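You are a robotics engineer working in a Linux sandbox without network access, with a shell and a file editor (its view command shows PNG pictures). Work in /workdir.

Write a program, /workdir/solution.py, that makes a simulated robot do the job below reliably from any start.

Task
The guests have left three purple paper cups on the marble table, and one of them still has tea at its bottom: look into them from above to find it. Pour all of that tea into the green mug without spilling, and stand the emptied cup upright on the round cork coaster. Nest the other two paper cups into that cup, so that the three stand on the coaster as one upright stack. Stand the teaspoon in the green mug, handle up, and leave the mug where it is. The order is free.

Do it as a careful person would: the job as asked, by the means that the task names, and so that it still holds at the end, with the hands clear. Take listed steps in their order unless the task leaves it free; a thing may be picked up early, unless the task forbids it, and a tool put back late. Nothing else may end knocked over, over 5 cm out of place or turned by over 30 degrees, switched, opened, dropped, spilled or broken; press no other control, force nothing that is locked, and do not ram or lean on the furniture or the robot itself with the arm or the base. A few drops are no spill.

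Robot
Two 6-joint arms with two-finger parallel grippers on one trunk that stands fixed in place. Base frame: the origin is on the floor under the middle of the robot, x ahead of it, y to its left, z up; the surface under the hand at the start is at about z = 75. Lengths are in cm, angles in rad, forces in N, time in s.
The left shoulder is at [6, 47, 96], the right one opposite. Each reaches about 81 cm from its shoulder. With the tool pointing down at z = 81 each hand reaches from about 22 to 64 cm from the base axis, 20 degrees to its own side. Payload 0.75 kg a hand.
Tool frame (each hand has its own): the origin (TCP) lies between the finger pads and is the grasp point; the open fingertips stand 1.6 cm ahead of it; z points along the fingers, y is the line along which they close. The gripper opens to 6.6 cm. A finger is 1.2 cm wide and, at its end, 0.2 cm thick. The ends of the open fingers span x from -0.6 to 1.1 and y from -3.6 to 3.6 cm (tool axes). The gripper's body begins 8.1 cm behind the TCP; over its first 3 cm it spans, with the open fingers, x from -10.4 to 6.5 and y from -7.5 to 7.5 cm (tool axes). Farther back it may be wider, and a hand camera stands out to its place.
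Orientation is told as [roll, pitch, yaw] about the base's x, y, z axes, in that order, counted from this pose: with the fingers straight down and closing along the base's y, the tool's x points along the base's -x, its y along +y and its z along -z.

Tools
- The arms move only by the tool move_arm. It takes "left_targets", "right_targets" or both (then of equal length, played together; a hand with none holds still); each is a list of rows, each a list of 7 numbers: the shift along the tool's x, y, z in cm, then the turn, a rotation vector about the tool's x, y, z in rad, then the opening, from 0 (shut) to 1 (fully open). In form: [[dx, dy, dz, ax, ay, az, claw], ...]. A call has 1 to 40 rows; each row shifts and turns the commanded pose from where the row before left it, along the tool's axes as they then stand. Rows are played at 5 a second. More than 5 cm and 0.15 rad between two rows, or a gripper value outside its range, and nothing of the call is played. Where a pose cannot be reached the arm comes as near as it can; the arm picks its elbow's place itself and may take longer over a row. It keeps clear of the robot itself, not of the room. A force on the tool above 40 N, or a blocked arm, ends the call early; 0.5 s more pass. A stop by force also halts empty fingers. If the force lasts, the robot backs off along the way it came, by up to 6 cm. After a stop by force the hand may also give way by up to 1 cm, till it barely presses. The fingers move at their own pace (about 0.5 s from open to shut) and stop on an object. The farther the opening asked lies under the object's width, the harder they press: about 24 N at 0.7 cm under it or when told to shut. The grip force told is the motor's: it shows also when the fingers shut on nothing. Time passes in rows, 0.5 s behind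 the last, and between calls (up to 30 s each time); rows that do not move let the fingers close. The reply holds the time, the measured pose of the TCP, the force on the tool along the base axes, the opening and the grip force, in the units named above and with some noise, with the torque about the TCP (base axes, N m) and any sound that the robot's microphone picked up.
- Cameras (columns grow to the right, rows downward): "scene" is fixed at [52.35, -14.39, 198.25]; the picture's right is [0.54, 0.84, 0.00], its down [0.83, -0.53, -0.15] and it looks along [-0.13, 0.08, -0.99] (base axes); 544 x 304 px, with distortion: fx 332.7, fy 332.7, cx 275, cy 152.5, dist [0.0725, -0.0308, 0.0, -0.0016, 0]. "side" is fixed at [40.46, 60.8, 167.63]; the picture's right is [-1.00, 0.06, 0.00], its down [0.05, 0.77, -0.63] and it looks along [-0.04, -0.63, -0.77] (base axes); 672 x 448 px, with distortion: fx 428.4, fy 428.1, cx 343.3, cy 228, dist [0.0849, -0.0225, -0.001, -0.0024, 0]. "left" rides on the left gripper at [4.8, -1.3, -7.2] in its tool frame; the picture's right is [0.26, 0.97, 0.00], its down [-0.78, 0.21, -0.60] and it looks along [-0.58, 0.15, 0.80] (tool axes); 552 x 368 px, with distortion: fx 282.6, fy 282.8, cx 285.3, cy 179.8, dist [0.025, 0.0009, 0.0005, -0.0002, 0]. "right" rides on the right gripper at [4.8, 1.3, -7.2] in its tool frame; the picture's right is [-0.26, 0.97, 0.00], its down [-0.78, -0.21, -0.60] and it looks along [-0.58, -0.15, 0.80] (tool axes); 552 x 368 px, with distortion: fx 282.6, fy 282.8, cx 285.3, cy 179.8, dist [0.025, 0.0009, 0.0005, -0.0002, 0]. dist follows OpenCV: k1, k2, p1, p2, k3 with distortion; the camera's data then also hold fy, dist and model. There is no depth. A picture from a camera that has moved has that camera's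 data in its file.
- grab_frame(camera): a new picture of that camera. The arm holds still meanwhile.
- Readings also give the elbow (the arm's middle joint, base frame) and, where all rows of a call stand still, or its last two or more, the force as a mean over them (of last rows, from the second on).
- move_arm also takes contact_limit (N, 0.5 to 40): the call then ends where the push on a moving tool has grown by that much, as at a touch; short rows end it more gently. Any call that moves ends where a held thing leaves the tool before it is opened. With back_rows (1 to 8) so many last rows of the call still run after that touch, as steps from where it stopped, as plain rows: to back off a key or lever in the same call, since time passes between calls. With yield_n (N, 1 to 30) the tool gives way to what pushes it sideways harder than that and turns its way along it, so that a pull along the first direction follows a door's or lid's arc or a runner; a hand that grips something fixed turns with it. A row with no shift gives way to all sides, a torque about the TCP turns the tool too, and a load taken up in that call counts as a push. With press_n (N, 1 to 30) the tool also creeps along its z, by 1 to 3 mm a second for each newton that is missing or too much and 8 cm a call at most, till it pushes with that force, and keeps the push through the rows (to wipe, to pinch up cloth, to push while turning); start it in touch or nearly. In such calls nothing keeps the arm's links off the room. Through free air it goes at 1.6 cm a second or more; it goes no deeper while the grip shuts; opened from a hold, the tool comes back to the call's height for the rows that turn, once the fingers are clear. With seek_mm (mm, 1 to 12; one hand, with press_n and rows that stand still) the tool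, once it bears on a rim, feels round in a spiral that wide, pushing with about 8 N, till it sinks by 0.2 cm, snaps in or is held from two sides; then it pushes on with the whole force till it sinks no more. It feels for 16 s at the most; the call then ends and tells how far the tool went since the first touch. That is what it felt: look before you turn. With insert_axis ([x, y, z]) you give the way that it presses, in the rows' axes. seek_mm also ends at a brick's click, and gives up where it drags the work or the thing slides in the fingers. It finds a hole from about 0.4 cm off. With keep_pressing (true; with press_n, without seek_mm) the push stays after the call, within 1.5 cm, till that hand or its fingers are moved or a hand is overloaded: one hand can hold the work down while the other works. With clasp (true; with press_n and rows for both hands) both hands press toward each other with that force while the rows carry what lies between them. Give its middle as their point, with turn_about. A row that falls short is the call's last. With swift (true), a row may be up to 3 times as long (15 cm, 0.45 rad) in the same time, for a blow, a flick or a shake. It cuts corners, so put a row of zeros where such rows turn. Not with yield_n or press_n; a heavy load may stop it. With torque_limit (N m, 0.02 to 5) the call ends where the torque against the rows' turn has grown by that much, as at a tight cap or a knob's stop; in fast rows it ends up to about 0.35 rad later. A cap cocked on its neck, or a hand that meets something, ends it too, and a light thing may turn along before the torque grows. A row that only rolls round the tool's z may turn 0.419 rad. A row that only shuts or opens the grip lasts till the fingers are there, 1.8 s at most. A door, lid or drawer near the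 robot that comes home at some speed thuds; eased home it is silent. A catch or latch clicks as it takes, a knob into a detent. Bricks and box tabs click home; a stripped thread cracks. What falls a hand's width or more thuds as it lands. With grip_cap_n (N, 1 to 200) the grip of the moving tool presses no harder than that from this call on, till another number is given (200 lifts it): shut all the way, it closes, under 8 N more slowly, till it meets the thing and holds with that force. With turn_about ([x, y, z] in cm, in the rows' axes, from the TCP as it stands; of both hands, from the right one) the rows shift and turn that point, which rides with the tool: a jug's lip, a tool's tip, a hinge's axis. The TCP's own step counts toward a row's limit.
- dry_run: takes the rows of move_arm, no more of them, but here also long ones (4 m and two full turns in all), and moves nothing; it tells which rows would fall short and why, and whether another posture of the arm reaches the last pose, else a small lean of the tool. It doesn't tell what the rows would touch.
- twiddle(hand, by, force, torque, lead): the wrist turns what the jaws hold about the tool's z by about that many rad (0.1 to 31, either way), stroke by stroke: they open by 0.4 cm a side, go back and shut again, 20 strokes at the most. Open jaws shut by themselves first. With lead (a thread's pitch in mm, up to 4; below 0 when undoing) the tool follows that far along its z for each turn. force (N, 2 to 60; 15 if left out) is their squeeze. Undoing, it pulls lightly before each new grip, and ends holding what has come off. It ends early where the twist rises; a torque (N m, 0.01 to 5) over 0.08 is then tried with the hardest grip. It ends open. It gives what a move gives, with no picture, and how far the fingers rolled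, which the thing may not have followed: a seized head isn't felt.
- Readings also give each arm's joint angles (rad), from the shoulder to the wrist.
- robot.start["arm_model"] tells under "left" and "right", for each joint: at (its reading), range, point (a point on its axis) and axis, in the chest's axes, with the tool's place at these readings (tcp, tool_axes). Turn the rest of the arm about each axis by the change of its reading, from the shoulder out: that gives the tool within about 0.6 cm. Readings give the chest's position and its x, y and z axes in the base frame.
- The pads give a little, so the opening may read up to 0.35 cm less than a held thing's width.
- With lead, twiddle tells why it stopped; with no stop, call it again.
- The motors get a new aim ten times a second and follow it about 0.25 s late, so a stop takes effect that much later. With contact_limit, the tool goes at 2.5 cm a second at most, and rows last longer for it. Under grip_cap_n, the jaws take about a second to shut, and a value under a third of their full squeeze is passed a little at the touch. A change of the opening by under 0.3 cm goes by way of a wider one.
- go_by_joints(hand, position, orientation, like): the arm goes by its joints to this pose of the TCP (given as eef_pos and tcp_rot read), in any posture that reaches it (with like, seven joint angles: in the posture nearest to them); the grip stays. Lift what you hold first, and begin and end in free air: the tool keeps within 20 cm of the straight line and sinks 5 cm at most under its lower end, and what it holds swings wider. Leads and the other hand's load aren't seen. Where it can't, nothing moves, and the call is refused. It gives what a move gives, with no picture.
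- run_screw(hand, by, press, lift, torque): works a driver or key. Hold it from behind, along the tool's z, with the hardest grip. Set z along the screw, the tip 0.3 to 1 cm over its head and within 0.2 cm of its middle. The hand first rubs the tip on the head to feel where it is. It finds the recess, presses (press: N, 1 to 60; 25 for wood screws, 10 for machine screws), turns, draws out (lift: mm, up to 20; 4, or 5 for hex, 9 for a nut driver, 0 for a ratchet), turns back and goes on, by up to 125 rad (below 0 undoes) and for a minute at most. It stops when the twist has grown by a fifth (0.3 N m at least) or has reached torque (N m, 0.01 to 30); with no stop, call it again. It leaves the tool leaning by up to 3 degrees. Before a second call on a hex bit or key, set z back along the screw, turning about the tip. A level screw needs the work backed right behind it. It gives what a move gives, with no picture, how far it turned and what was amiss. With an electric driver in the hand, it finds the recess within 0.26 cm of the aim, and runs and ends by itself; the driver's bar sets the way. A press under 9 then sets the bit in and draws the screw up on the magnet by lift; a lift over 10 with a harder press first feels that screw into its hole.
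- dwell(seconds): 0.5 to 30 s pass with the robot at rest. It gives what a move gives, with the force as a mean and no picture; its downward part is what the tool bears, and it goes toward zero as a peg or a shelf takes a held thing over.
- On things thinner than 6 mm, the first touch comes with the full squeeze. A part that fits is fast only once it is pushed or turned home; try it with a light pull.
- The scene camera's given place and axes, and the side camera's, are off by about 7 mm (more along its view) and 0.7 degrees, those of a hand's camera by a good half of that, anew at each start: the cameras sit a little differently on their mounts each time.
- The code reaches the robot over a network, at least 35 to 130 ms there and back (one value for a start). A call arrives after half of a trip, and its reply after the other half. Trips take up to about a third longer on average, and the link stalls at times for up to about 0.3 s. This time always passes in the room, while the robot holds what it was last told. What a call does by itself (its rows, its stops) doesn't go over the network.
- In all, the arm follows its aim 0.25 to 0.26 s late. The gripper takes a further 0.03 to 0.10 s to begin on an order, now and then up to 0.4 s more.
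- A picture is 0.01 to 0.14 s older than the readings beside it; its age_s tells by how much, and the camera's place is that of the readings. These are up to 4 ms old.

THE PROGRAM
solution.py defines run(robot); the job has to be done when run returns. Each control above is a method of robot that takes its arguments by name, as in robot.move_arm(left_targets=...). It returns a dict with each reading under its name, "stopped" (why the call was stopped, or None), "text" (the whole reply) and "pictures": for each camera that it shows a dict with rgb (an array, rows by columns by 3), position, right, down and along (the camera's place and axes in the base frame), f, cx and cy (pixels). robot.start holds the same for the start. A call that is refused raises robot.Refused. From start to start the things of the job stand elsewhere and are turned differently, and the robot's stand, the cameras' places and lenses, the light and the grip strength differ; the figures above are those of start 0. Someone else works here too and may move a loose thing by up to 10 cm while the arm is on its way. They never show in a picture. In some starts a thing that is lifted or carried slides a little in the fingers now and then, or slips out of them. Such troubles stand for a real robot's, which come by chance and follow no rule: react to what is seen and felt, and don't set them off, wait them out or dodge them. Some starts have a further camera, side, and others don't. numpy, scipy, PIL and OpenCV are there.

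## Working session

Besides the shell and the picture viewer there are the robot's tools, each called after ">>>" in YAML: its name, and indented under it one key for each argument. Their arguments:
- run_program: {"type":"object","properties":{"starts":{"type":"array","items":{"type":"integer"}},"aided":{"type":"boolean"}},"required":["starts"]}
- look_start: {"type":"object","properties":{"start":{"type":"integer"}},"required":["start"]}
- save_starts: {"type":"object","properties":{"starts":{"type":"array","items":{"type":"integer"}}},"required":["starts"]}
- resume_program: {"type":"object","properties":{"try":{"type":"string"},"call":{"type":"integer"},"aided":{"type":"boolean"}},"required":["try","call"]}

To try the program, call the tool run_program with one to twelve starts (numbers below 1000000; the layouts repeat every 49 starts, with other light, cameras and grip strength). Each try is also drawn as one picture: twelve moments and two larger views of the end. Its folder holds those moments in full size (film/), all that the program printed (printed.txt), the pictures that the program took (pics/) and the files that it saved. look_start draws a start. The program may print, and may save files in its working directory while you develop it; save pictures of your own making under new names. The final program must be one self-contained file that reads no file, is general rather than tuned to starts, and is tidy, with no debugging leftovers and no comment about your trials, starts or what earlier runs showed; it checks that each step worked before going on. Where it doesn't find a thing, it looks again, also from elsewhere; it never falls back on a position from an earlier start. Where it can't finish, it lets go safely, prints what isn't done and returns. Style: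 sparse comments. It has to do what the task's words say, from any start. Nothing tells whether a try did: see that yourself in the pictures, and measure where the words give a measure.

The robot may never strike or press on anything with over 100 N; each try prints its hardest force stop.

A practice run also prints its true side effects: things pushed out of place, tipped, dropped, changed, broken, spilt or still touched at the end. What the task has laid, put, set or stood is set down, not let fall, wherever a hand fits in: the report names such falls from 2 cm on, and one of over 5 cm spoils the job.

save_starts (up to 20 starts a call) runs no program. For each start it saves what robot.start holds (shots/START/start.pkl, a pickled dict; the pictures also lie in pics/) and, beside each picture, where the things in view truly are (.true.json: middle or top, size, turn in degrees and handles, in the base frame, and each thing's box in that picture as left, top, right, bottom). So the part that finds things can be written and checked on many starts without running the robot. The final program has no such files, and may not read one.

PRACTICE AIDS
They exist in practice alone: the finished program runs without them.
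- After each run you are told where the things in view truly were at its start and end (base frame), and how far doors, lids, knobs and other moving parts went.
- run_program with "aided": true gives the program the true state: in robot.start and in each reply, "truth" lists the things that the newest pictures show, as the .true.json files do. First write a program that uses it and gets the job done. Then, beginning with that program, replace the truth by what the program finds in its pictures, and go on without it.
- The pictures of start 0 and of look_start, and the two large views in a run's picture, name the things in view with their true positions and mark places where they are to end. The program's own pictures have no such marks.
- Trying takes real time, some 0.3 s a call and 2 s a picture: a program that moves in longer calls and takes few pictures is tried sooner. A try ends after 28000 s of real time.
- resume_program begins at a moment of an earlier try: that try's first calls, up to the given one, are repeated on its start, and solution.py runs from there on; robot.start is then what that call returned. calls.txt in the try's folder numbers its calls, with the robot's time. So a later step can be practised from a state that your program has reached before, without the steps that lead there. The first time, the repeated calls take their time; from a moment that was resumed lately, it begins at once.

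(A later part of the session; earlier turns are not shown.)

```bash
cd /workdir && cat build.sh && wc -l src/*.py dev/*.py && cat src/1_geometry.py src/2_vision.py
```

```text
#!/bin/bash
cd /workdir; cat src/[0-9]*.py > solution.py
[ "$1" = final ] || cat dev/trace.py >> solution.py
python3 -c "import solution" && wc -l solution.py; date
  147 src/1_geometry.py
  220 src/2_vision.py
   62 src/3_spoon.py
  123 src/4_survey.py
  223 src/5_motion.py
  227 src/6_scene.py
  332 src/7_job.py
   40 dev/base0.py
   62 dev/calfit.py
   44 dev/calmodel.py
   17 dev/kin0.py
   16 dev/t_scene.py
   20 dev/t_spoon.py
   81 dev/trace.py
   30 dev/vis0.py
 1644 total
"""Pour the tea into the mug, nest the paper cups on the coaster, stand the spoon in the mug.

Lengths are in cm, angles in rad and poses are 4x4 matrices. The arms and the cameras are
calibrated against each other on the round edges of the cups, the mug and the coaster.
"""
from collections import namedtuple
from copy import copy
from itertools import product

import cv2
import numpy as np
from scipy.ndimage import map_coordinates
from scipy.spatial.transform import Rotation

X, Y, Z = 0, 1, 2
UP = np.array([0.0, 0.0, 1.0])
TABLE = 75.0
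WORK_AREA = np.array([[20.0, -68.0], [80.0, 72.0]])
PLATFORM_FRONT, PLATFORM_TOP = 19.7, 83.5

Ring = namedtuple("Ring", "radius bead height")
RINGS = {"cup": Ring(4.46, 0.19, 15.31), "mug": Ring(3.74, 0.1, 9.4), "coaster": Ring(4.8, 0.27, 0.33)}
CUP_HEIGHT, CUP_FOOT, CUP_TAPER = 15.5, 2.88, 0.1
MUG_HEIGHT, MUG_RADIUS, MUG_HANDLE_REACH = 9.5, 3.9, 7.7
COASTER_HEIGHT = 0.6

SIDE = {"left": -1, "right": 1}
UPPER_ARM, ELBOW_OFFSET, FOREARM, WRIST_TO_TCP = 30.0, 6.0, 30.0, 19.97
JOINT_MIN = np.array([-1.9, -1.3, 0.45, -2.9, 0.25, -2.93])
JOINT_MAX = np.array([1.9, 1.15, 2.7, 2.9, 2.08, 2.93])
FULL_OPENING, FINGERTIP = 6.6, 1.6


class Setback(Exception):
    """A step did not work out; it may be tried again after a fresh look."""


# ---------------------------------------------------------------- geometry

def turn(axis, angle):
    angle = np.asarray(angle, float)
    i, j = (axis + 1) % 3, (axis + 2) % 3
    pose = np.zeros(angle.shape + (4, 4)) + np.eye(4)
    pose[..., i, i] = pose[..., j, j] = np.cos(angle)
    pose[..., j, i] = np.sin(angle)
    pose[..., i, j] = -pose[..., j, i]
    return pose


def vector(*parts):
    return np.stack(np.broadcast_arrays(*parts), -1).astype(float)


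def at(point):
    pose = np.zeros(np.shape(point)[:-1] + (4, 4)) + np.eye(4)
    pose[..., :3, 3] = point
    return pose


def shift(x, y, z):
    return at(vector(x, y, z))


def nudge(step):
    """Poses from shifts and rotation vectors."""
    pose = at(step[..., :3])
    turns = Rotation.from_rotvec(np.array(step[..., 3:]).reshape(-1, 3))
    pose[..., :3, :3] = turns.as_matrix().reshape(step.shape[:-1] + (3, 3))
    return pose


def rotation_vector(pose):
    turns = Rotation.from_matrix(np.array(pose[..., :3, :3]).reshape(-1, 3, 3))
    return turns.as_rotvec().reshape(pose.shape[:-2] + (3,))


def origin(pose):
    return pose[..., :3, 3]


def apply(pose, points):
    return points @ np.swapaxes(pose[..., :3, :3], -1, -2) + pose[..., None, :3, 3]


def inverse(pose):
    return np.linalg.inv(pose)


def length(v):
    return np.linalg.norm(v, axis=-1)


def unit(v):
    return v / (length(v)[..., None] + 1e-9)


def around(count):
    return np.arange(count) * 2 * np.pi / count


def circle(radius, z, count=16):
    return vector(radius * np.cos(around(count)), radius * np.sin(around(count)), z)


def grid(*axes):
    return np.stack(np.meshgrid(*axes, indexing="ij"), -1).reshape(-1, len(axes)).astype(float)


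def span(reach, step):
    count = int(reach / step)
    return np.arange(-count, count + 1) * step


def cup_radius(z):
    return CUP_FOOT + CUP_TAPER * z


def shoulder(hand):
    return np.array([6.0, -47.0 * SIDE[hand], 96.0])


def links(hand, q):
    """Poses of the upper arm, the forearm and the tool."""
    s = SIDE[hand]
    upper = at(shoulder(hand)) @ turn(Z, s * q[..., 0]) @ turn(Y, q[..., 1])
    fore = upper @ shift(ELBOW_OFFSET, 0, UPPER_ARM) @ turn(Y, q[..., 2])
    wrist = turn(Z, s * q[..., 3]) @ turn(Y, q[..., 4]) @ turn(Z, s * q[..., 5])
    return upper, fore, fore @ shift(0, 0, FOREARM) @ wrist @ shift(0, 0, WRIST_TO_TCP)


def tool_pose(hand, q):
    return links(hand, q)[2]


def joints_for(hand, pose):
    """Joint angles for tool poses; beyond reach the elbow comes out under its limit."""
    s = SIDE[hand]
    wrist = origin(pose) - WRIST_TO_TCP * pose[..., :3, Z] - shoulder(hand)
    upper, skew = np.hypot(ELBOW_OFFSET, UPPER_ARM), np.arctan2(ELBOW_OFFSET, UPPER_ARM)
    heading = np.arctan2(wrist[..., Y], wrist[..., X])
    bend = np.arccos(np.clip((length(wrist) ** 2 - upper ** 2 - FOREARM ** 2) / (2 * upper * FOREARM), -1, 1))
    pitch = (np.arctan2(length(wrist[..., :2]), wrist[..., Z])
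             - np.arctan2(FOREARM * np.sin(bend), upper + FOREARM * np.cos(bend)))
    rest = turn(Y, -pitch - bend) @ turn(Z, -heading) @ pose
    return vector(s * heading, pitch - skew, bend + skew, s * np.arctan2(rest[..., 1, 2], rest[..., 0, 2]),
                  np.arccos(np.clip(rest[..., 2, 2], -1, 1)), s * np.arctan2(rest[..., 2, 1], -rest[..., 2, 0]))


# ---------------------------------------------------------------- vision

Fit = namedtuple("Fit", "pose covariance seen support")
EDGE_BLOOM = 0.22
CHANNELS = {
    "light": lambda r, g, b: (r + g) / 2,
    "cork": lambda r, g, b: 200 * (r - b) / (r + b + 30),
    "purple": lambda r, g, b: 450 * (r + b - 2 * g) / (r + g + b + 60),
    "green": lambda r, g, b: 200 * (g - np.maximum(r, b)) / (g + 30),
    "tea": lambda r, g, b: 200 * (r - np.maximum(g, b)) / (r + 12),
}


def camera_pose(picture):
    u, _, vt = np.linalg.svd(np.array([picture["right"], picture["down"], picture["along"]], float).T)
    pose = at(np.asarray(picture["position"], float))
    pose[:3, :3] = u @ vt
    return pose


def sample(image, pixels):
    return map_coordinates(image, [pixels[..., 1], pixels[..., 0]], order=1, mode="nearest")


class View:
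    """A picture, where it was taken from, and which parts of it are known to be blocked."""

    def __init__(self, camera, picture):
        self.camera = camera
        self.rgb = np.asarray(picture["rgb"], np.float32)
        self.told_pose = self.pose = camera_pose(picture)
        self.focal = np.array([picture["f"], picture.get("fy", picture["f"])], float)
        self.centre = np.array([picture["cx"], picture["cy"]], float)
        self.distortion = picture.get("dist", np.zeros(5))
        self.blocked = np.zeros(self.rgb.shape[:2], np.uint8)
        self.channels = {}

    @property
    def eye(self):
        return origin(self.pose)

    def channel(self, name, blur=0.7):
        key = name, round(blur, 1)
        if key not in self.channels:
            self.channels[key] = CHANNELS[name](*cv2.split(cv2.GaussianBlur(self.rgb, (0, 0), key[1])))
        return self.channels[key]

    def depth(self, points):
        return (points - self.eye) @ self.pose[:3, Z]

    def pixels_per_cm(self, points):
        return self.focal[0] / np.maximum(self.depth(points), 5.0)

    def project(self, points):
        local = (points - self.eye) @ self.pose[:3, :3]
        x, y = (local[..., i] / np.maximum(local[..., Z], 0.3) for i in (X, Y))
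        k1, k2, p1, p2, k3 = self.distortion
        r2 = np.minimum(x * x + y * y, 2.0)
        gain = 1 + r2 * (k1 + r2 * (k2 + r2 * k3)) + 2 * (p1 * y + p2 * x) * (r2 < 2)
        return vector(x * gain + p2 * r2, y * gain + p1 * r2) * self.focal + self.centre

    def shows(self, points):
        u, v = np.moveaxis(np.rint(self.project(points)).astype(int), -1, 0)
        rows, columns = self.blocked.shape
        inside = (u > 2) & (u < columns - 3) & (v > 2) & (v < rows - 3) & (self.depth(points) > 1)
        return inside & (self.blocked[v * inside, u * inside] == 0)

    def block(self, corners):
        corners = corners[self.depth(corners) > 0.3]
        if len(corners) > 2:
            cv2.fillConvexPoly(self.blocked, cv2.convexHull(np.rint(self.project(corners)).astype(np.int32)), 1)

    def block_balls(self, centres, radii):
        for centre, radius in zip(centres, radii):
            self.block(centre + circle(radius, 0, 8) @ self.pose[:3, :3].T)

    def without(self, bodies):
        """The same view with these bodies blocked too."""
        view = copy(self)
        view.blocked = self.blocked.copy()
        for corners in bodies:
            view.block(corners)
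        return view

    def values(self, name, points, blur=0.7):
        return sample(self.channel(name, blur), self.project(points[self.shows(points)]))


def outline(view, kind, poses, count, with_wall):
    """Outline points of a round thing at poses of its foot, and their outward normals in the picture.

    The first `count` points lie on its ring, the others on the edge of a cup's purple wall.
    """
    ring = RINGS[kind]
    eye = apply(inverse(poses), view.eye[None])
    points = circle(ring.radius, ring.height, count)
    out = unit(np.cross(points - eye, np.cross(UP, circle(1, 0, count)))) * np.sign(eye[..., 2:] - ring.height)
    points = points + ring.bead * out
    if with_wall:
        side, foot = count // 4, count // 6
        sweep = np.r_[-np.ones(side), np.linspace(-0.8, 0.8, foot), np.ones(side)]
        z = np.r_[np.linspace(1, 12, side), np.zeros(foot), np.linspace(1, 12, side)]
        half = np.arccos(np.clip(cup_radius(eye[..., Z]) / length(eye[..., :2]), -1, 1))
        angle = np.arctan2(eye[..., Y], eye[..., X]) + half * sweep
        radial = vector(np.cos(angle), np.sin(angle), 0)
        wall = radial * cup_radius(z)[:, None] + z[:, None] * UP
        wall_out = np.where(z[:, None] > 0, radial - CUP_TAPER * UP, np.cross(wall - eye, np.cross(UP, radial)))
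        points, out = np.concatenate([points, wall], -2), np.concatenate([out, unit(wall_out)], -2)
    normals = unit((out @ np.swapaxes(poses[..., :3, :3], -1, -2) @ view.pose[:3, :3])[..., :2])
    return apply(poses, points), normals


def edge_profile(view, kind, pixels, count, blur):
    """Channel values at pixels shaped (..., outline point, position across the edge, 2)."""
    ring = sample(view.channel("cork" if kind == "coaster" else "light", blur), pixels[..., :count, :, :])
    if pixels.shape[-3] == count:
        return ring
    return np.concatenate([ring, sample(view.channel("purple", max(blur, 1.5)), pixels[..., count:, :, :])], -2)


def score_poses(view, kind, poses, with_wall=False):
    count = 24
    points, normals = outline(view, kind, poses, count, with_wall)
    blur = float(np.clip(np.round(0.25 * np.median(view.pixels_per_cm(points))), 0.8, 6))
    pixels = view.project(points)[..., None, :] + normals[..., None, :] * np.array([[-1.3], [1.3]]) * blur
    profile = edge_profile(view, kind, pixels, count, blur)
    shown = view.shows(points)
    contrast = np.clip(profile[..., 0] - profile[..., 1], -25, 25) * shown
    return contrast.sum(-1) / np.sqrt(shown.shape[-1] * np.maximum(shown.sum(-1), 8))


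def refine(view, kind, pose, slack, with_wall=False):
    """Pull an outline onto the picture's edges. The slack is in the frame of its ring."""
    count = 96
    to_ring = shift(0, 0, RINGS[kind].height)
    probes = np.vstack([np.zeros(6), np.diag([0.01] * 3 + [0.001] * 3)])
    prior = np.diag(1 / np.square(slack))
    step = np.zeros(6)
    for reach in (0.8, 0.6, 0.4, 0.3, 0.2, 0.2):
        points, normals = outline(view, kind, pose @ to_ring @ nudge(step + probes) @ inverse(to_ring),
                                  count, with_wall)
        pixels, normal, scale = view.project(points), normals[0], view.pixels_per_cm(points[0])
        offsets = np.maximum(reach * scale, 2.0)[:, None] * np.linspace(-1, 1, 33)
        inner, outer = (edge_profile(view, kind, pixels[0][:, None] + normal[:, None] * (offsets + d)[..., None],
                                     count, 0.7 if scale.mean() < 12 else 1.2) for d in (-1, 1))
        drop = inner - outer
        best = np.argmax(drop * (1 - 0.3 * np.linspace(-1, 1, 33) ** 2), 1)[:, None]
        miss, strength = (np.take_along_axis(a, best, 1)[:, 0] for a in (offsets - EDGE_BLOOM, drop))
        shown = view.shows(points[0])
        usable = shown & (strength > 6)
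        tolerance = np.maximum(0.8, 0.08 * scale)
        jacobian = ((pixels[1:] - pixels[0]) * normal).sum(-1).T / probes.sum(0)
        change = np.zeros(6)
        for _ in range(5):
            weight = usable / (1 + ((miss - jacobian @ change) / (3 * reach * tolerance)) ** 2)
            information = jacobian.T * weight @ jacobian + prior
            change = np.linalg.solve(information, jacobian.T @ (weight * miss) - prior @ step)
        step = step + change
    agreeing = usable & (np.abs(miss - jacobian @ change) < tolerance)
    return Fit(pose @ to_ring @ nudge(step) @ inverse(to_ring), np.linalg.inv(information),
               shown.mean(), agreeing.sum() / max(shown.sum(), 1))


def looks_like(view, kind, pose):
    ring = RINGS[kind]

    def level(name, points, share=50):
        values = view.values(name, apply(pose, points))
        return np.percentile(values, share) if len(values) > 5 else np.nan

    inside = np.vstack([circle(f * ring.radius, ring.height, 32) for f in (0.6, 0.75, 0.9)])
    if kind == "coaster":
        return level("cork", inside, 25) > 40 and level("light", inside, 15) > 45
    rim = circle(ring.radius - 0.1, ring.height, 48)
    if not (level("cork", rim) < 35 and level("light", rim, 70) > 65 and level("light", inside, 25) < 225):
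        return False
    if kind == "mug":
        body = np.vstack([circle(r, z, 96) for r, z in ((4, 2), (4, 5), (5, 8), (6, 8))])
        return level("green", body, 98.5) > 25
    return True


def find_ring(view, kind, foot, reach, rise=0.0, avoid=(), most=1):
    """Fits of upright things with their foot within `reach` sideways and `rise` in height of a point."""
    across = span(reach, 0.45 if reach < 20 else 0.7)
    feet = foot + grid(across, across, span(rise, 1.2))
    feet = feet[length(feet[:, :2] - foot[:2]) <= reach]
    feet = feet[((feet[:, :2] > WORK_AREA[0] - rise) & (feet[:, :2] < WORK_AREA[1] + rise)).all(1)]
    for other in avoid:
        feet = feet[length(feet[:, :2] - other[:2]) > 6]
    feet = feet[view.shows(feet[:, None] + circle(RINGS[kind].radius, RINGS[kind].height, 12)).mean(1) > 0.25]
    if not len(feet):
        return []
    scores = score_poses(view, kind, at(feet))
    slack = (3, 3, 3, 0.15, 0.15, 1e-3) if view.camera in SIDE else (3, 3, 3, 0.03, 0.03, 1e-3)
    fits = []
    for _ in range(2 * most + (2 if reach < 20 else 8)):
        best = np.argmax(scores)
        if scores[best] < 6 or len(fits) == most:
            break
        fit = refine(view, kind, at(feet[best]), slack)
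        found = origin(fit.pose)
        height_doubt = rise + 0.8 + 4e-4 * length(found - view.eye) * abs(view.eye[Z] - found[Z])
        good = (fit.seen > 0.3 and fit.support > 0.85 - 0.2 * fit.seen and abs(found[Z] - foot[Z]) < height_doubt
                and fit.pose[Z, Z] > 0.97 and looks_like(view, kind, fit.pose))
        if good:
            fits.append(fit)
        scores[length(feet[:, :2] - feet[best, :2]) < (7 if good else 1.5)] = 0
    return fits


def tea_share(view, foot, mouth):
    """The share of a vessel's floor, as far as it is seen through its mouth, that looks like tea."""
    floor = foot + np.vstack([circle(r, 1.5) for r in (0.7, 1.4, 2.1)])
    through = floor + (view.eye - floor) * ((mouth.height - 1.5) / (view.eye[Z] - floor[:, 2:]))
    floor = floor[length(through[:, :2] - foot[:2]) < mouth.radius - 0.5]
    redness, light = view.values("tea", floor, 1.5), view.values("light", floor, 1.5)
    return np.mean((redness > 50) & (light < 90)) if len(redness) > 15 else None
```

```bash
cd /workdir && cat src/3_spoon.py src/4_survey.py src/5_motion.py
```

```text
Spoon = namedtuple("Spoon", "pose score")
SPOON_BOWL_AT, SPOON_BOWL = 4.7, np.array([2.3, 1.45, 1.0])
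SPOON_POINTS = np.vstack([circle(1, 0, 8) * SPOON_BOWL + [SPOON_BOWL_AT, 0, 0], grid(np.arange(-7, 3, 2), [0], [0])])


class TableMap:
    """How far each spot of the table differs from the marble round it, averaged over views."""

    CELL = 0.2

    def __init__(self, views, low, high):
        self.low = low
        ys, xs = (np.arange(low[i], high[i], self.CELL) for i in (Y, X))
        self.cells = vector(xs[None], ys[:, None], TABLE + 0.8)
        dark, odd, total = np.zeros((3,) + self.cells.shape[:2], np.float32)
        for view in views:
            light = sample(view.channel("light", 0.5), view.project(self.cells))
            marble = cv2.medianBlur(light.astype(np.uint8), 35).astype(np.float32)
            change = (light - marble) / (marble + 15)
            weight = view.shows(self.cells) * view.pixels_per_cm(self.cells)
            dark += weight * np.clip(-change, 0, 0.5)
            odd += weight * np.abs(np.clip(change, -0.5, 0.35))
            total += weight
        self.dark, self.odd = dark / (total + 1e-6), odd / (total + 1e-6)

    def dark_spots(self, count):
        blob = cv2.GaussianBlur(self.dark, (0, 0), 5) - cv2.GaussianBlur(self.dark, (0, 0), 10)
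        peaks = blob == cv2.dilate(blob, np.ones((9, 9), np.uint8))
        return self.cells[peaks][np.argsort(-blob[peaks])[:count]]

    def spoon_scores(self, poses):
        def level(image, points):
            return sample(image, (apply(poses, points)[..., :2] - self.low) / self.CELL)

        along = np.r_[np.linspace(-6.7, 1.7, 12), -7.6, -8.2]
        ridge = level(self.odd, grid(along, [-1.1, -0.2, 0.2, 1.1], [0])).reshape(len(poses), -1, 4) @ [-.5, .5, .5, -.5]
        stretches = np.maximum(ridge[:, :12].reshape(-1, 3, 4).mean(2), 0)
        handle = np.sqrt(stretches).mean(1) ** 2 - 0.3 * np.maximum(ridge[:, 12:].mean(1), 0)
        inside, outside = (np.vstack([circle(f, 0, 10) for f in sizes]) * SPOON_BOWL + [SPOON_BOWL_AT, 0, 0]
                           for sizes in ((0.45, 0.85), (1.5,)))
        bowl = ((level(self.odd, inside) + level(self.dark, inside)).mean(1) / 2
                - level(self.odd, outside).mean(1))
        return np.sqrt(np.maximum(handle, 0) * np.maximum(bowl, 0))

    def spoons(self):
        """Likely poses of the spoon, best first: x runs from the handle to the bowl."""
        def moves(reach, step, angles):
            x, y, angle = grid(span(reach, step), span(reach, step), angles).T
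            return shift(x, y, 0) @ turn(Z, angle)

        coarse = moves(0.6, 0.6, around(120)) @ shift(-SPOON_BOWL_AT, 0, 0)
        fine = moves(0.75, 0.15, span(0.08, 0.02))
        found = []
        for spot in self.dark_spots(25):
            best = at(spot)
            for steps in (coarse, fine):
                scores = self.spoon_scores(best @ steps)
                best = best @ steps[np.argmax(scores)]
            found.append(Spoon(best, scores.max()))
        return sorted(found, key=lambda spoon: -spoon.score)


# ---------------------------------------------------------------- calibration

Sighting = namedtuple("Sighting", "joints mark seen whitening")


class Survey:
    """Joint offsets, camera mounts and ring positions that together explain all sightings best."""

    def __init__(self, start):
        self.values, self.expected, self.doubt = np.zeros(0), np.zeros(0), np.zeros(0)
        self.covariance = np.zeros((0, 0))
        self.mounts, self.mount_error, self.joint_error, self.sightings = {}, {}, {}, {}
        for hand in SIDE:
            self.joint_error[hand] = self.add_unknowns(
                np.zeros(10), np.radians([1.6, 0.8, 0.9, 3.0, 2.2, 1.8, 0.4, 0.4, 0.5, 0.5]))
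        for camera, picture in start["pictures"].items():
            self.mounts[camera] = camera_pose(picture)
            doubt = [0.6, 0.6, 1.0] + [0.01] * 3
            if camera in SIDE:
                self.mounts[camera] = inverse(read_pose(start, camera)) @ self.mounts[camera]
                doubt = [0.27] * 3 + [0.005] * 3
            self.mount_error[camera] = self.add_unknowns(np.zeros(6), doubt)
            self.sightings[camera] = []

    def add_unknowns(self, expected, doubt):
        old = len(self.values)
        self.values, self.expected = np.r_[self.values, expected], np.r_[self.expected, expected]
        self.doubt = np.r_[self.doubt, doubt]
        covariance = np.diag(self.doubt ** 2)
        covariance[:old, :old] = self.covariance
        self.covariance = covariance
        return np.arange(old, len(self.values))

    def add_mark(self, point, doubt, height_doubt):
        return self.add_unknowns(point, [doubt, doubt, height_doubt])

    def joint_offsets(self, hand, q, values=None):
        """True joint angles less the read ones: a zero error and a sag under gravity."""
        error = (self.values if values is None else values)[..., self.joint_error[hand]]
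        fore = q[..., 1] + q[..., 2]
        levers = vector(0, np.sin(q[..., 1]), np.sin(fore + q[..., 4] * np.cos(q[..., 3])) / 2,
                        np.sin(fore) * np.sin(q[..., 3]) * np.sin(q[..., 4]),
                        np.sin(fore) * np.cos(q[..., 3]) * np.cos(q[..., 4]) + np.cos(fore) * np.sin(q[..., 4]), 0)
        return error[..., :6] + levers * error[..., [6, 6, 7, 8, 9, 9]]

    def joints_of(self, view):
        if view.camera not in SIDE:
            return np.zeros(6)
        return joints_for(view.camera, view.told_pose @ inverse(self.mounts[view.camera]))

    def camera_at(self, camera, q, values):
        pose = self.mounts[camera] @ nudge(values[..., self.mount_error[camera]])
        return tool_pose(camera, q + self.joint_offsets(camera, q, values)) @ pose if camera in SIDE else pose

    def correct(self, view):
        view.pose = self.camera_at(view.camera, self.joints_of(view), self.values)

    def predict(self, camera, q, marks):
        """Ring centres and the upright direction in the camera's axes, with their derivatives."""
        used = np.unique(np.r_[self.mount_error[camera], self.joint_error.get(camera, marks[0]), marks.ravel()])
        values = (self.values + 1e-5 * np.vstack([0 * self.values, np.eye(len(self.values))[used]]))
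        poses = self.camera_at(camera, q, values[:, None])
        centres = np.einsum("...i,...ij->...j", values[:, marks] - origin(poses), poses[..., :3, :3])
        seen = np.concatenate(np.broadcast_arrays(centres, poses[..., Z, :3]), -1)
        jacobian = np.zeros(seen.shape[1:] + self.values.shape)
        jacobian[..., used] = np.moveaxis(seen[1:] - seen[0], 0, -1) / 1e-5
        return seen[0], jacobian

    def forecast(self, view, mark):
        seen, jacobian = self.predict(view.camera, self.joints_of(view)[None], mark[None])
        return seen[0, :3], jacobian[0, :3] @ self.covariance @ jacobian[0, :3].T

    @staticmethod
    def measurement(view, kind, fit):
        ring = inverse(view.pose) @ fit.pose @ shift(0, 0, RINGS[kind].height)
        centre, distance = origin(ring), length(origin(ring))
        spread = np.zeros((6, 6))
        spread[:3, :3], spread[3:, 3], spread[3:, 4] = ring[:3, :3], -ring[:3, Y], ring[:3, X]
        across = 0.06 + 0.001 * distance if view.camera in SIDE else 0.1
        covariance = spread @ fit.covariance @ spread.T
        covariance += np.diag([across ** 2] * 3 + [0.02 ** 2 if view.camera in SIDE else 1] * 3)
        covariance[:3, :3] += np.outer(centre, centre) * (0.003 + 2.5e-4 * distance) ** 2
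        return np.r_[centre, ring[:3, Z]], covariance

    def surprise(self, view, kind, fit, mark):
        """How many standard deviations a fit lies from its mark."""
        (expected, doubt), (seen, noise) = self.forecast(view, mark), self.measurement(view, kind, fit)
        miss = seen[:3] - expected
        return np.sqrt(miss @ np.linalg.solve(doubt + noise[:3, :3], miss))

    def add_sighting(self, view, kind, fit, mark):
        seen, covariance = self.measurement(view, kind, fit)
        whitening = np.linalg.inv(np.linalg.cholesky(covariance))
        self.sightings[view.camera].append(Sighting(self.joints_of(view), mark, seen, whitening))
        self.adjust(trusted=view.camera)
        self.adjust()
        self.correct(view)

    def adjust(self, trusted=None):
        """One robust Gauss-Newton step; the newest sighting of the trusted camera gets full weight."""
        information = np.diag(self.doubt ** -2.0)
        pull = information @ (self.expected - self.values)
        for camera, sightings in self.sightings.items():
            if not sightings:
                continue
            q, marks, seen, whitening = map(np.array, zip(*sightings))
            predicted, jacobian = self.predict(camera, q, marks)
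            miss = (whitening @ (seen - predicted)[..., None])[..., 0]
            weight = 1 / np.sqrt(1 + (miss ** 2).sum(1) / 16)
            if camera == trusted:
                weight[-1] = 1
            rows = (weight[:, None, None] * whitening @ jacobian).reshape(-1, len(self.values))
            information += rows.T @ rows
            pull += rows.T @ (weight[:, None] * miss).ravel()
        self.covariance = np.linalg.inv(information)
        self.values = self.values + self.covariance @ pull


def read_pose(reply, hand):
    roll, pitch, yaw = reply[hand + "_tcp_rot"]
    return at(np.array(reply[hand + "_eef_pos"])) @ turn(Z, yaw) @ turn(Y, pitch) @ turn(X, roll) @ turn(Y, np.pi)


# ---------------------------------------------------------------- motion

Obstacle = namedtuple("Obstacle", "xy radius top")
HAND_BALLS = np.array([[x, y, -11.2, 3.3] for x in (-1.8, 3.3) for y in (-4.8, 0, 4.8)]
                      + [[-7.3, 0, -11.4, 3.6], [4.8, 0, -7.7, 2.6], [0, 0, -16, 3.8], [0, 0, -20, 4.0]])
FINGER_BALLS = np.array([[0.2, 0.1, 0.9, 0.8], [0, 0.6, -1.2, 1.3], [0, 1.2, -3.5, 2.0], [0, 1.6, -6, 2.8]])
FINGER_SHAPES = (np.vstack([grid([-0.9, 1.0], [-0.25, 0.5], [1.8]), grid([-1.9, 2.0], [-0.2, 2.3], [-3.5])]),
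                 np.vstack([grid([-2.4, 1.9], [-0.2, 2.7], [-3.3]), grid([-2.4, 2.8], [-0.1, 2.6], [-4.6, -6.8])]))
JOINT_FRICTION = np.radians([0.08, 0.65, 0.28, 0.1, 0.15, 0.2])


def strain(q):
    """How awkward postures are: near a limit or singular; infinite where they cannot be taken."""
    room = np.minimum(q - JOINT_MIN, JOINT_MAX - q)
    cost = (np.maximum(1 - room / [0.3, 0.3, 0.5, 0.4, 0.4, 0.25], 0) ** 2).sum(-1)
    camera_to_forearm = 11.5 * np.sin(q[..., 4]) - 9 * np.cos(q[..., 4]) * np.cos(q[..., 5])
    return np.where((room > 0).all(-1) & ((q[..., 4] < 1.6) | (camera_to_forearm > 8.6)), cost, np.inf)


def path_strain(q):
    smooth = np.abs(np.diff(q, axis=-2)).max((-1, -2)) < 0.9
    return np.where(smooth, strain(q).max(-1), np.inf)


def arm_balls(hand, q, opening):
    """Centres and radii of balls that cover an arm; the first eight are the fingers."""
    upper, fore, tool = links(hand, q)
    finger = FINGER_BALLS + [0, opening / 2, 0, 0]
    parts = ((tool, np.vstack([finger, finger * [1, -1, 1, 1], HAND_BALLS])),
             (fore, grid([0], [0], [0, 6, 12, 18, 24], [4.0])), (upper, grid([0], [0], [-8, 0, 10, 20, 30], [5.0])))
    return (np.concatenate([apply(pose, balls[:, :3]) for pose, balls in parts], -2),
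            np.concatenate([balls[:, 3] for _, balls in parts]))


def gap(points, obstacles):
    """Distance of points from the robot's platform and from upright cylinders."""
    def to_corner(sideways, upwards):
        return np.where(np.minimum(sideways, upwards) > 0, np.hypot(sideways, upwards), np.maximum(sideways, upwards))

    distance = to_corner(points[..., X] - PLATFORM_FRONT, points[..., Z] - PLATFORM_TOP)
    for xy, radius, top in obstacles:
        sideways = np.hypot(points[..., X] - xy[X], points[..., Y] - xy[Y]) - radius
        distance = np.minimum(distance, to_corner(sideways, points[..., Z] - top))
    return distance


def polyline(corners, steps):
    """Points along (..., corner, axis), `steps` for each leg."""
    share = np.arange(steps)[:, None] / steps
    legs = corners[..., :-1, None, :] + share * np.diff(corners, axis=-2)[..., None, :]
    return np.concatenate([legs.reshape(corners.shape[:-2] + (-1, corners.shape[-1])), corners[..., -1:, :]], -2)


def glide(start, goal, steps=12):
    share = np.linspace(0, 1, steps + 1)[:, None]
    poses = start @ nudge(share * np.r_[0, 0, 0, rotation_vector(inverse(start) @ goal)])
    poses[:, :3, 3] = origin(start) + share * (origin(goal) - origin(start))
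    return poses


class Arm:
    """Moves one arm along paths of true joint angles, making up for its sag and friction."""

    def __init__(self, robot, readings, survey, hand):
        self.robot, self.readings, self.survey, self.hand = robot, readings, survey, hand
        self.commanded = read_pose(readings, hand)
        self.asked_opening = self.opening
        self.droop, self.heading = np.zeros(6), np.zeros(6)
        self.aim = self.read_joints
        self.load = None

    @property
    def read_joints(self):
        return joints_for(self.hand, read_pose(self.readings, self.hand))

    @property
    def joints(self):
        q = self.read_joints
        return q + self.survey.joint_offsets(self.hand, q)

    @property
    def pose(self):
        return tool_pose(self.hand, self.joints)

    @property
    def opening(self):
        return self.readings[self.hand + "_opening"]

    def play(self, poses, openings):
        steps = inverse(np.concatenate([self.commanded[None], poses[:-1]])) @ poses
        claws = np.clip(np.broadcast_to(openings, len(poses)) / FULL_OPENING, 0, 1)
        rows = {self.hand + "_targets": np.c_[origin(steps), rotation_vector(steps), claws].tolist()}
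        try:
            self.readings.update(self.robot.move_arm(**rows))
        except self.robot.Refused as refusal:
            raise Setback(f"a move was refused: {refusal}")
        self.commanded, self.asked_opening = poses[-1], claws[-1] * FULL_OPENING
        reached = read_pose(self.readings, self.hand)
        miss = inverse(self.commanded) @ reached
        short = "out of reach" in self.readings["text"] or length(origin(miss)) > 6 or length(rotation_vector(miss)) > 0.2
        if self.readings["stopped"] or short:
            self.commanded, self.aim = reached, self.read_joints
            self.droop, self.heading = np.zeros(6), np.zeros(6)
            raise Setback(f"the {self.hand} arm stopped early: {self.readings['stopped'] or 'it fell short'}")

    def follow(self, path, speed=18.0, spin=0.6, opening=None):
        """Go along a path from the last aim on, easing in and out; speeds are in cm/s and rad/s."""
        path = np.vstack([self.aim, path - self.survey.joint_offsets(self.hand, path)])
        poses = tool_pose(self.hand, path)
        steps = inverse(poses[:-1]) @ poses[1:]
        seconds = np.max([length(origin(steps)) / speed, length(rotation_vector(steps)) / spin,
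                          np.abs(np.diff(path, axis=0)).max(1) / 0.9], 0)
        clock = np.r_[0, np.cumsum(5 * seconds + 1e-6)]
        calls = int(np.ceil(clock[-1] / 36))
        rows = int(np.ceil(clock[-1] / calls)) + 2
        pace = np.minimum(np.minimum(np.arange(rows), np.arange(rows)[::-1]) + 1, 3)
        for call in range(calls):
            times = (call + np.cumsum(pace) / pace.sum()) * clock[-1] / calls
            commands = []
            for q in np.array([np.interp(times, clock, joint) for joint in path.T]).T:
                self.heading = np.clip(self.heading + (q - self.aim) / 0.002, -1, 1)
                self.aim = q
                commands.append(q - self.droop + JOINT_FRICTION * self.heading)
            self.play(tool_pose(self.hand, np.array(commands)), self.asked_opening if opening is None else opening)

    def settle(self, goal, within=0.2, point=(0, 0, 0)):
        """Correct the aim till a point that rides with the tool is where the goal pose has it."""
        probes = np.array([point, (0, 0, 0)], float)
        for _ in range(6):
            if length(apply(self.pose, probes) - apply(goal, probes)).max() < within:
                return
            self.droop = np.clip(self.droop + self.read_joints - self.aim, -0.06, 0.06)
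            self.aim = self.read_joints
            self.follow(joints_for(self.hand, goal)[None], speed=4)

    def move_straight(self, goal, speed=6.0, spin=0.4, opening=None):
        start = tool_pose(self.hand, self.aim + self.survey.joint_offsets(self.hand, self.aim))
        path = joints_for(self.hand, glide(start, goal))
        if np.abs(np.diff(path, axis=0)).max() > 0.9 or (path < JOINT_MIN - 0.15).any() or (path > JOINT_MAX + 0.12).any():
            raise Setback(f"the {self.hand} arm cannot go straight to its goal")
        self.follow(path[1:], speed, spin, opening)

    def set_opening(self, opening, rows=1):
        openings = np.r_[np.linspace(self.opening, opening, rows + 1)[1:], opening, opening]
        self.play(np.tile(self.commanded, (len(openings), 1, 1)), openings)


class Planner:
    """Finds paths on which one arm and its load keep clear of the obstacles and of the other arm."""

    def __init__(self, arm, other, obstacles):
        self.arm, self.hand, self.obstacles = arm, arm.hand, obstacles
        centres, radii = arm_balls(other.hand, other.joints, other.opening)
        self.other_centres, self.other_radii = centres[::2], radii[::2] + 3
        self.random = np.random.default_rng(0)

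    def clearance(self, q, load=None, opening=None):
        """The least gap in each posture; `load` holds points in the tool's axes."""
        load = self.arm.load if load is None else load
        centres, radii = arm_balls(self.hand, q, self.arm.asked_opening if opening is None else opening)
        least = (np.minimum(gap(centres, self.obstacles), centres[..., Z] - TABLE + 1.5) - radii)[..., :-5].min(-1)
        to_other = length(centres[..., ::2, None, :] - self.other_centres) - self.other_radii - radii[::2, None]
        to_own_base = length(centres[..., :18, :2] - shoulder(self.hand)[:2]) - radii[:18] - 9
        least = np.min([least, to_other.min((-1, -2)), to_own_base.min(-1)], 0)
        if load is not None:
            points = apply(tool_pose(self.hand, q), load)
            least = np.minimum(least, np.minimum(gap(points, self.obstacles), points[..., Z] - TABLE + 1.5).min(-1))
        return least

    def cost(self, q, load=None, opening=None, need=0.8):
        """Cost of paths shaped (path, step, joint); infinite where one is blocked or out of reach."""
        cost = path_strain(q)
        good = np.isfinite(cost)
        if good.any():
            room = self.clearance(q[good], load, opening).min(-1)
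            cost[good] += np.where(room > need, np.maximum(1 - room / 4, 0) ** 2 * 2, np.inf)
        return cost

    def first_clear(self, paths, effort):
        """The path of least effort that keeps its distance, except close to its given ends."""
        ends = np.minimum(self.clearance(paths[0, [0, -1]]), 3.5) - 0.4
        steps = length(np.diff(origin(tool_pose(self.hand, paths)), axis=1)) + 5 * length(np.diff(paths, axis=1))
        gone = np.c_[np.zeros(len(paths)), np.cumsum(steps, 1)]
        need = np.minimum(np.minimum(ends[0] + 0.15 * gone, ends[1] + 0.15 * (gone[:, -1:] - gone)), 2.6)
        order = np.argsort(effort)[:np.isfinite(effort).sum()]
        for batch in np.array_split(order, len(order) // 20 + 1):
            clear = batch[(self.clearance(paths[batch]) > need[batch]).all(1)] if len(batch) else batch
            if len(clear):
                return paths[clear[0]]
        raise Setback(f"the {self.hand} arm finds no clear way")

    def free_path(self, goal):
        start = self.arm.joints
        detours = self.random.normal(size=(400, 2, 6)) * [0.3, 0.3, 0.3, 0.4, 0.3, 0.3] - [0, 0.4, 0.1, 0, 0, 0]
        detours *= np.linspace(0, 1.5, 400)[:, None, None]
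        shares = np.sort(np.clip(self.random.uniform(-0.4, 1.4, (400, 2, 1)), 0, 1), axis=1)
        vias = start + shares * (goal - start) + detours
        paths = polyline(np.concatenate([0 * vias[:, :1] + start, vias, 0 * vias[:, :1] + goal], 1), 20)
        inside = np.isfinite(strain(paths)) | (np.abs(paths - start).max(-1) < 0.3)
        effort = length(np.diff(paths, axis=1) * [2, 2, 2, 1, 1, 0.5]).sum(1)
        return self.first_clear(paths, np.where(inside.all(1), effort, np.inf))[1:]

    def upright_path(self, goal, pivot):
        """A path to a tool pose that only turns about the upright through a point in the tool's axes."""
        start, goal = self.arm.pose @ at(pivot), goal @ at(pivot)
        change = at(-origin(goal)) @ goal @ inverse(start) @ at(origin(start))
        yaw = np.arctan2(change[1, 0], change[0, 0])
        lean = np.r_[0, 0, 0, rotation_vector(turn(Z, -yaw) @ change)]
        first, last = np.r_[origin(start), 0], np.r_[origin(goal), 1]
        detours = self.random.normal(size=(900, 2, 4)) * [10, 10, 10, 0.3] * np.linspace(0, 1.5, 900)[:, None, None]
        detours[..., Z] = np.maximum(detours[..., Z], 0)
        shares = np.sort(np.clip(self.random.uniform(-0.3, 1.3, (900, 2, 1)), 0, 1), axis=1)
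        vias = first + shares * (last - first) + detours
        states = polyline(np.concatenate([0 * vias[:, :1] + first, vias, 0 * vias[:, :1] + last], 1), 16)
        yaws = np.where(np.arange(900) % 2, yaw - np.sign(yaw) * 2 * np.pi, yaw)[:, None]
        poses = (at(states[..., :3]) @ turn(Z, yaws * states[..., 3]) @ nudge(lean * np.clip(states[..., 3:], 0, 1))
                 @ at(-origin(start)) @ self.arm.pose)
        paths = joints_for(self.hand, poses)
        effort = (length(np.diff(states[..., :3], axis=1)).sum(1) / 20
                  + np.abs(np.diff(yaws * states[..., 3])).sum(1) / 4 + path_strain(paths[:, 3:]))
        return self.first_clear(paths, effort)[1:]
```

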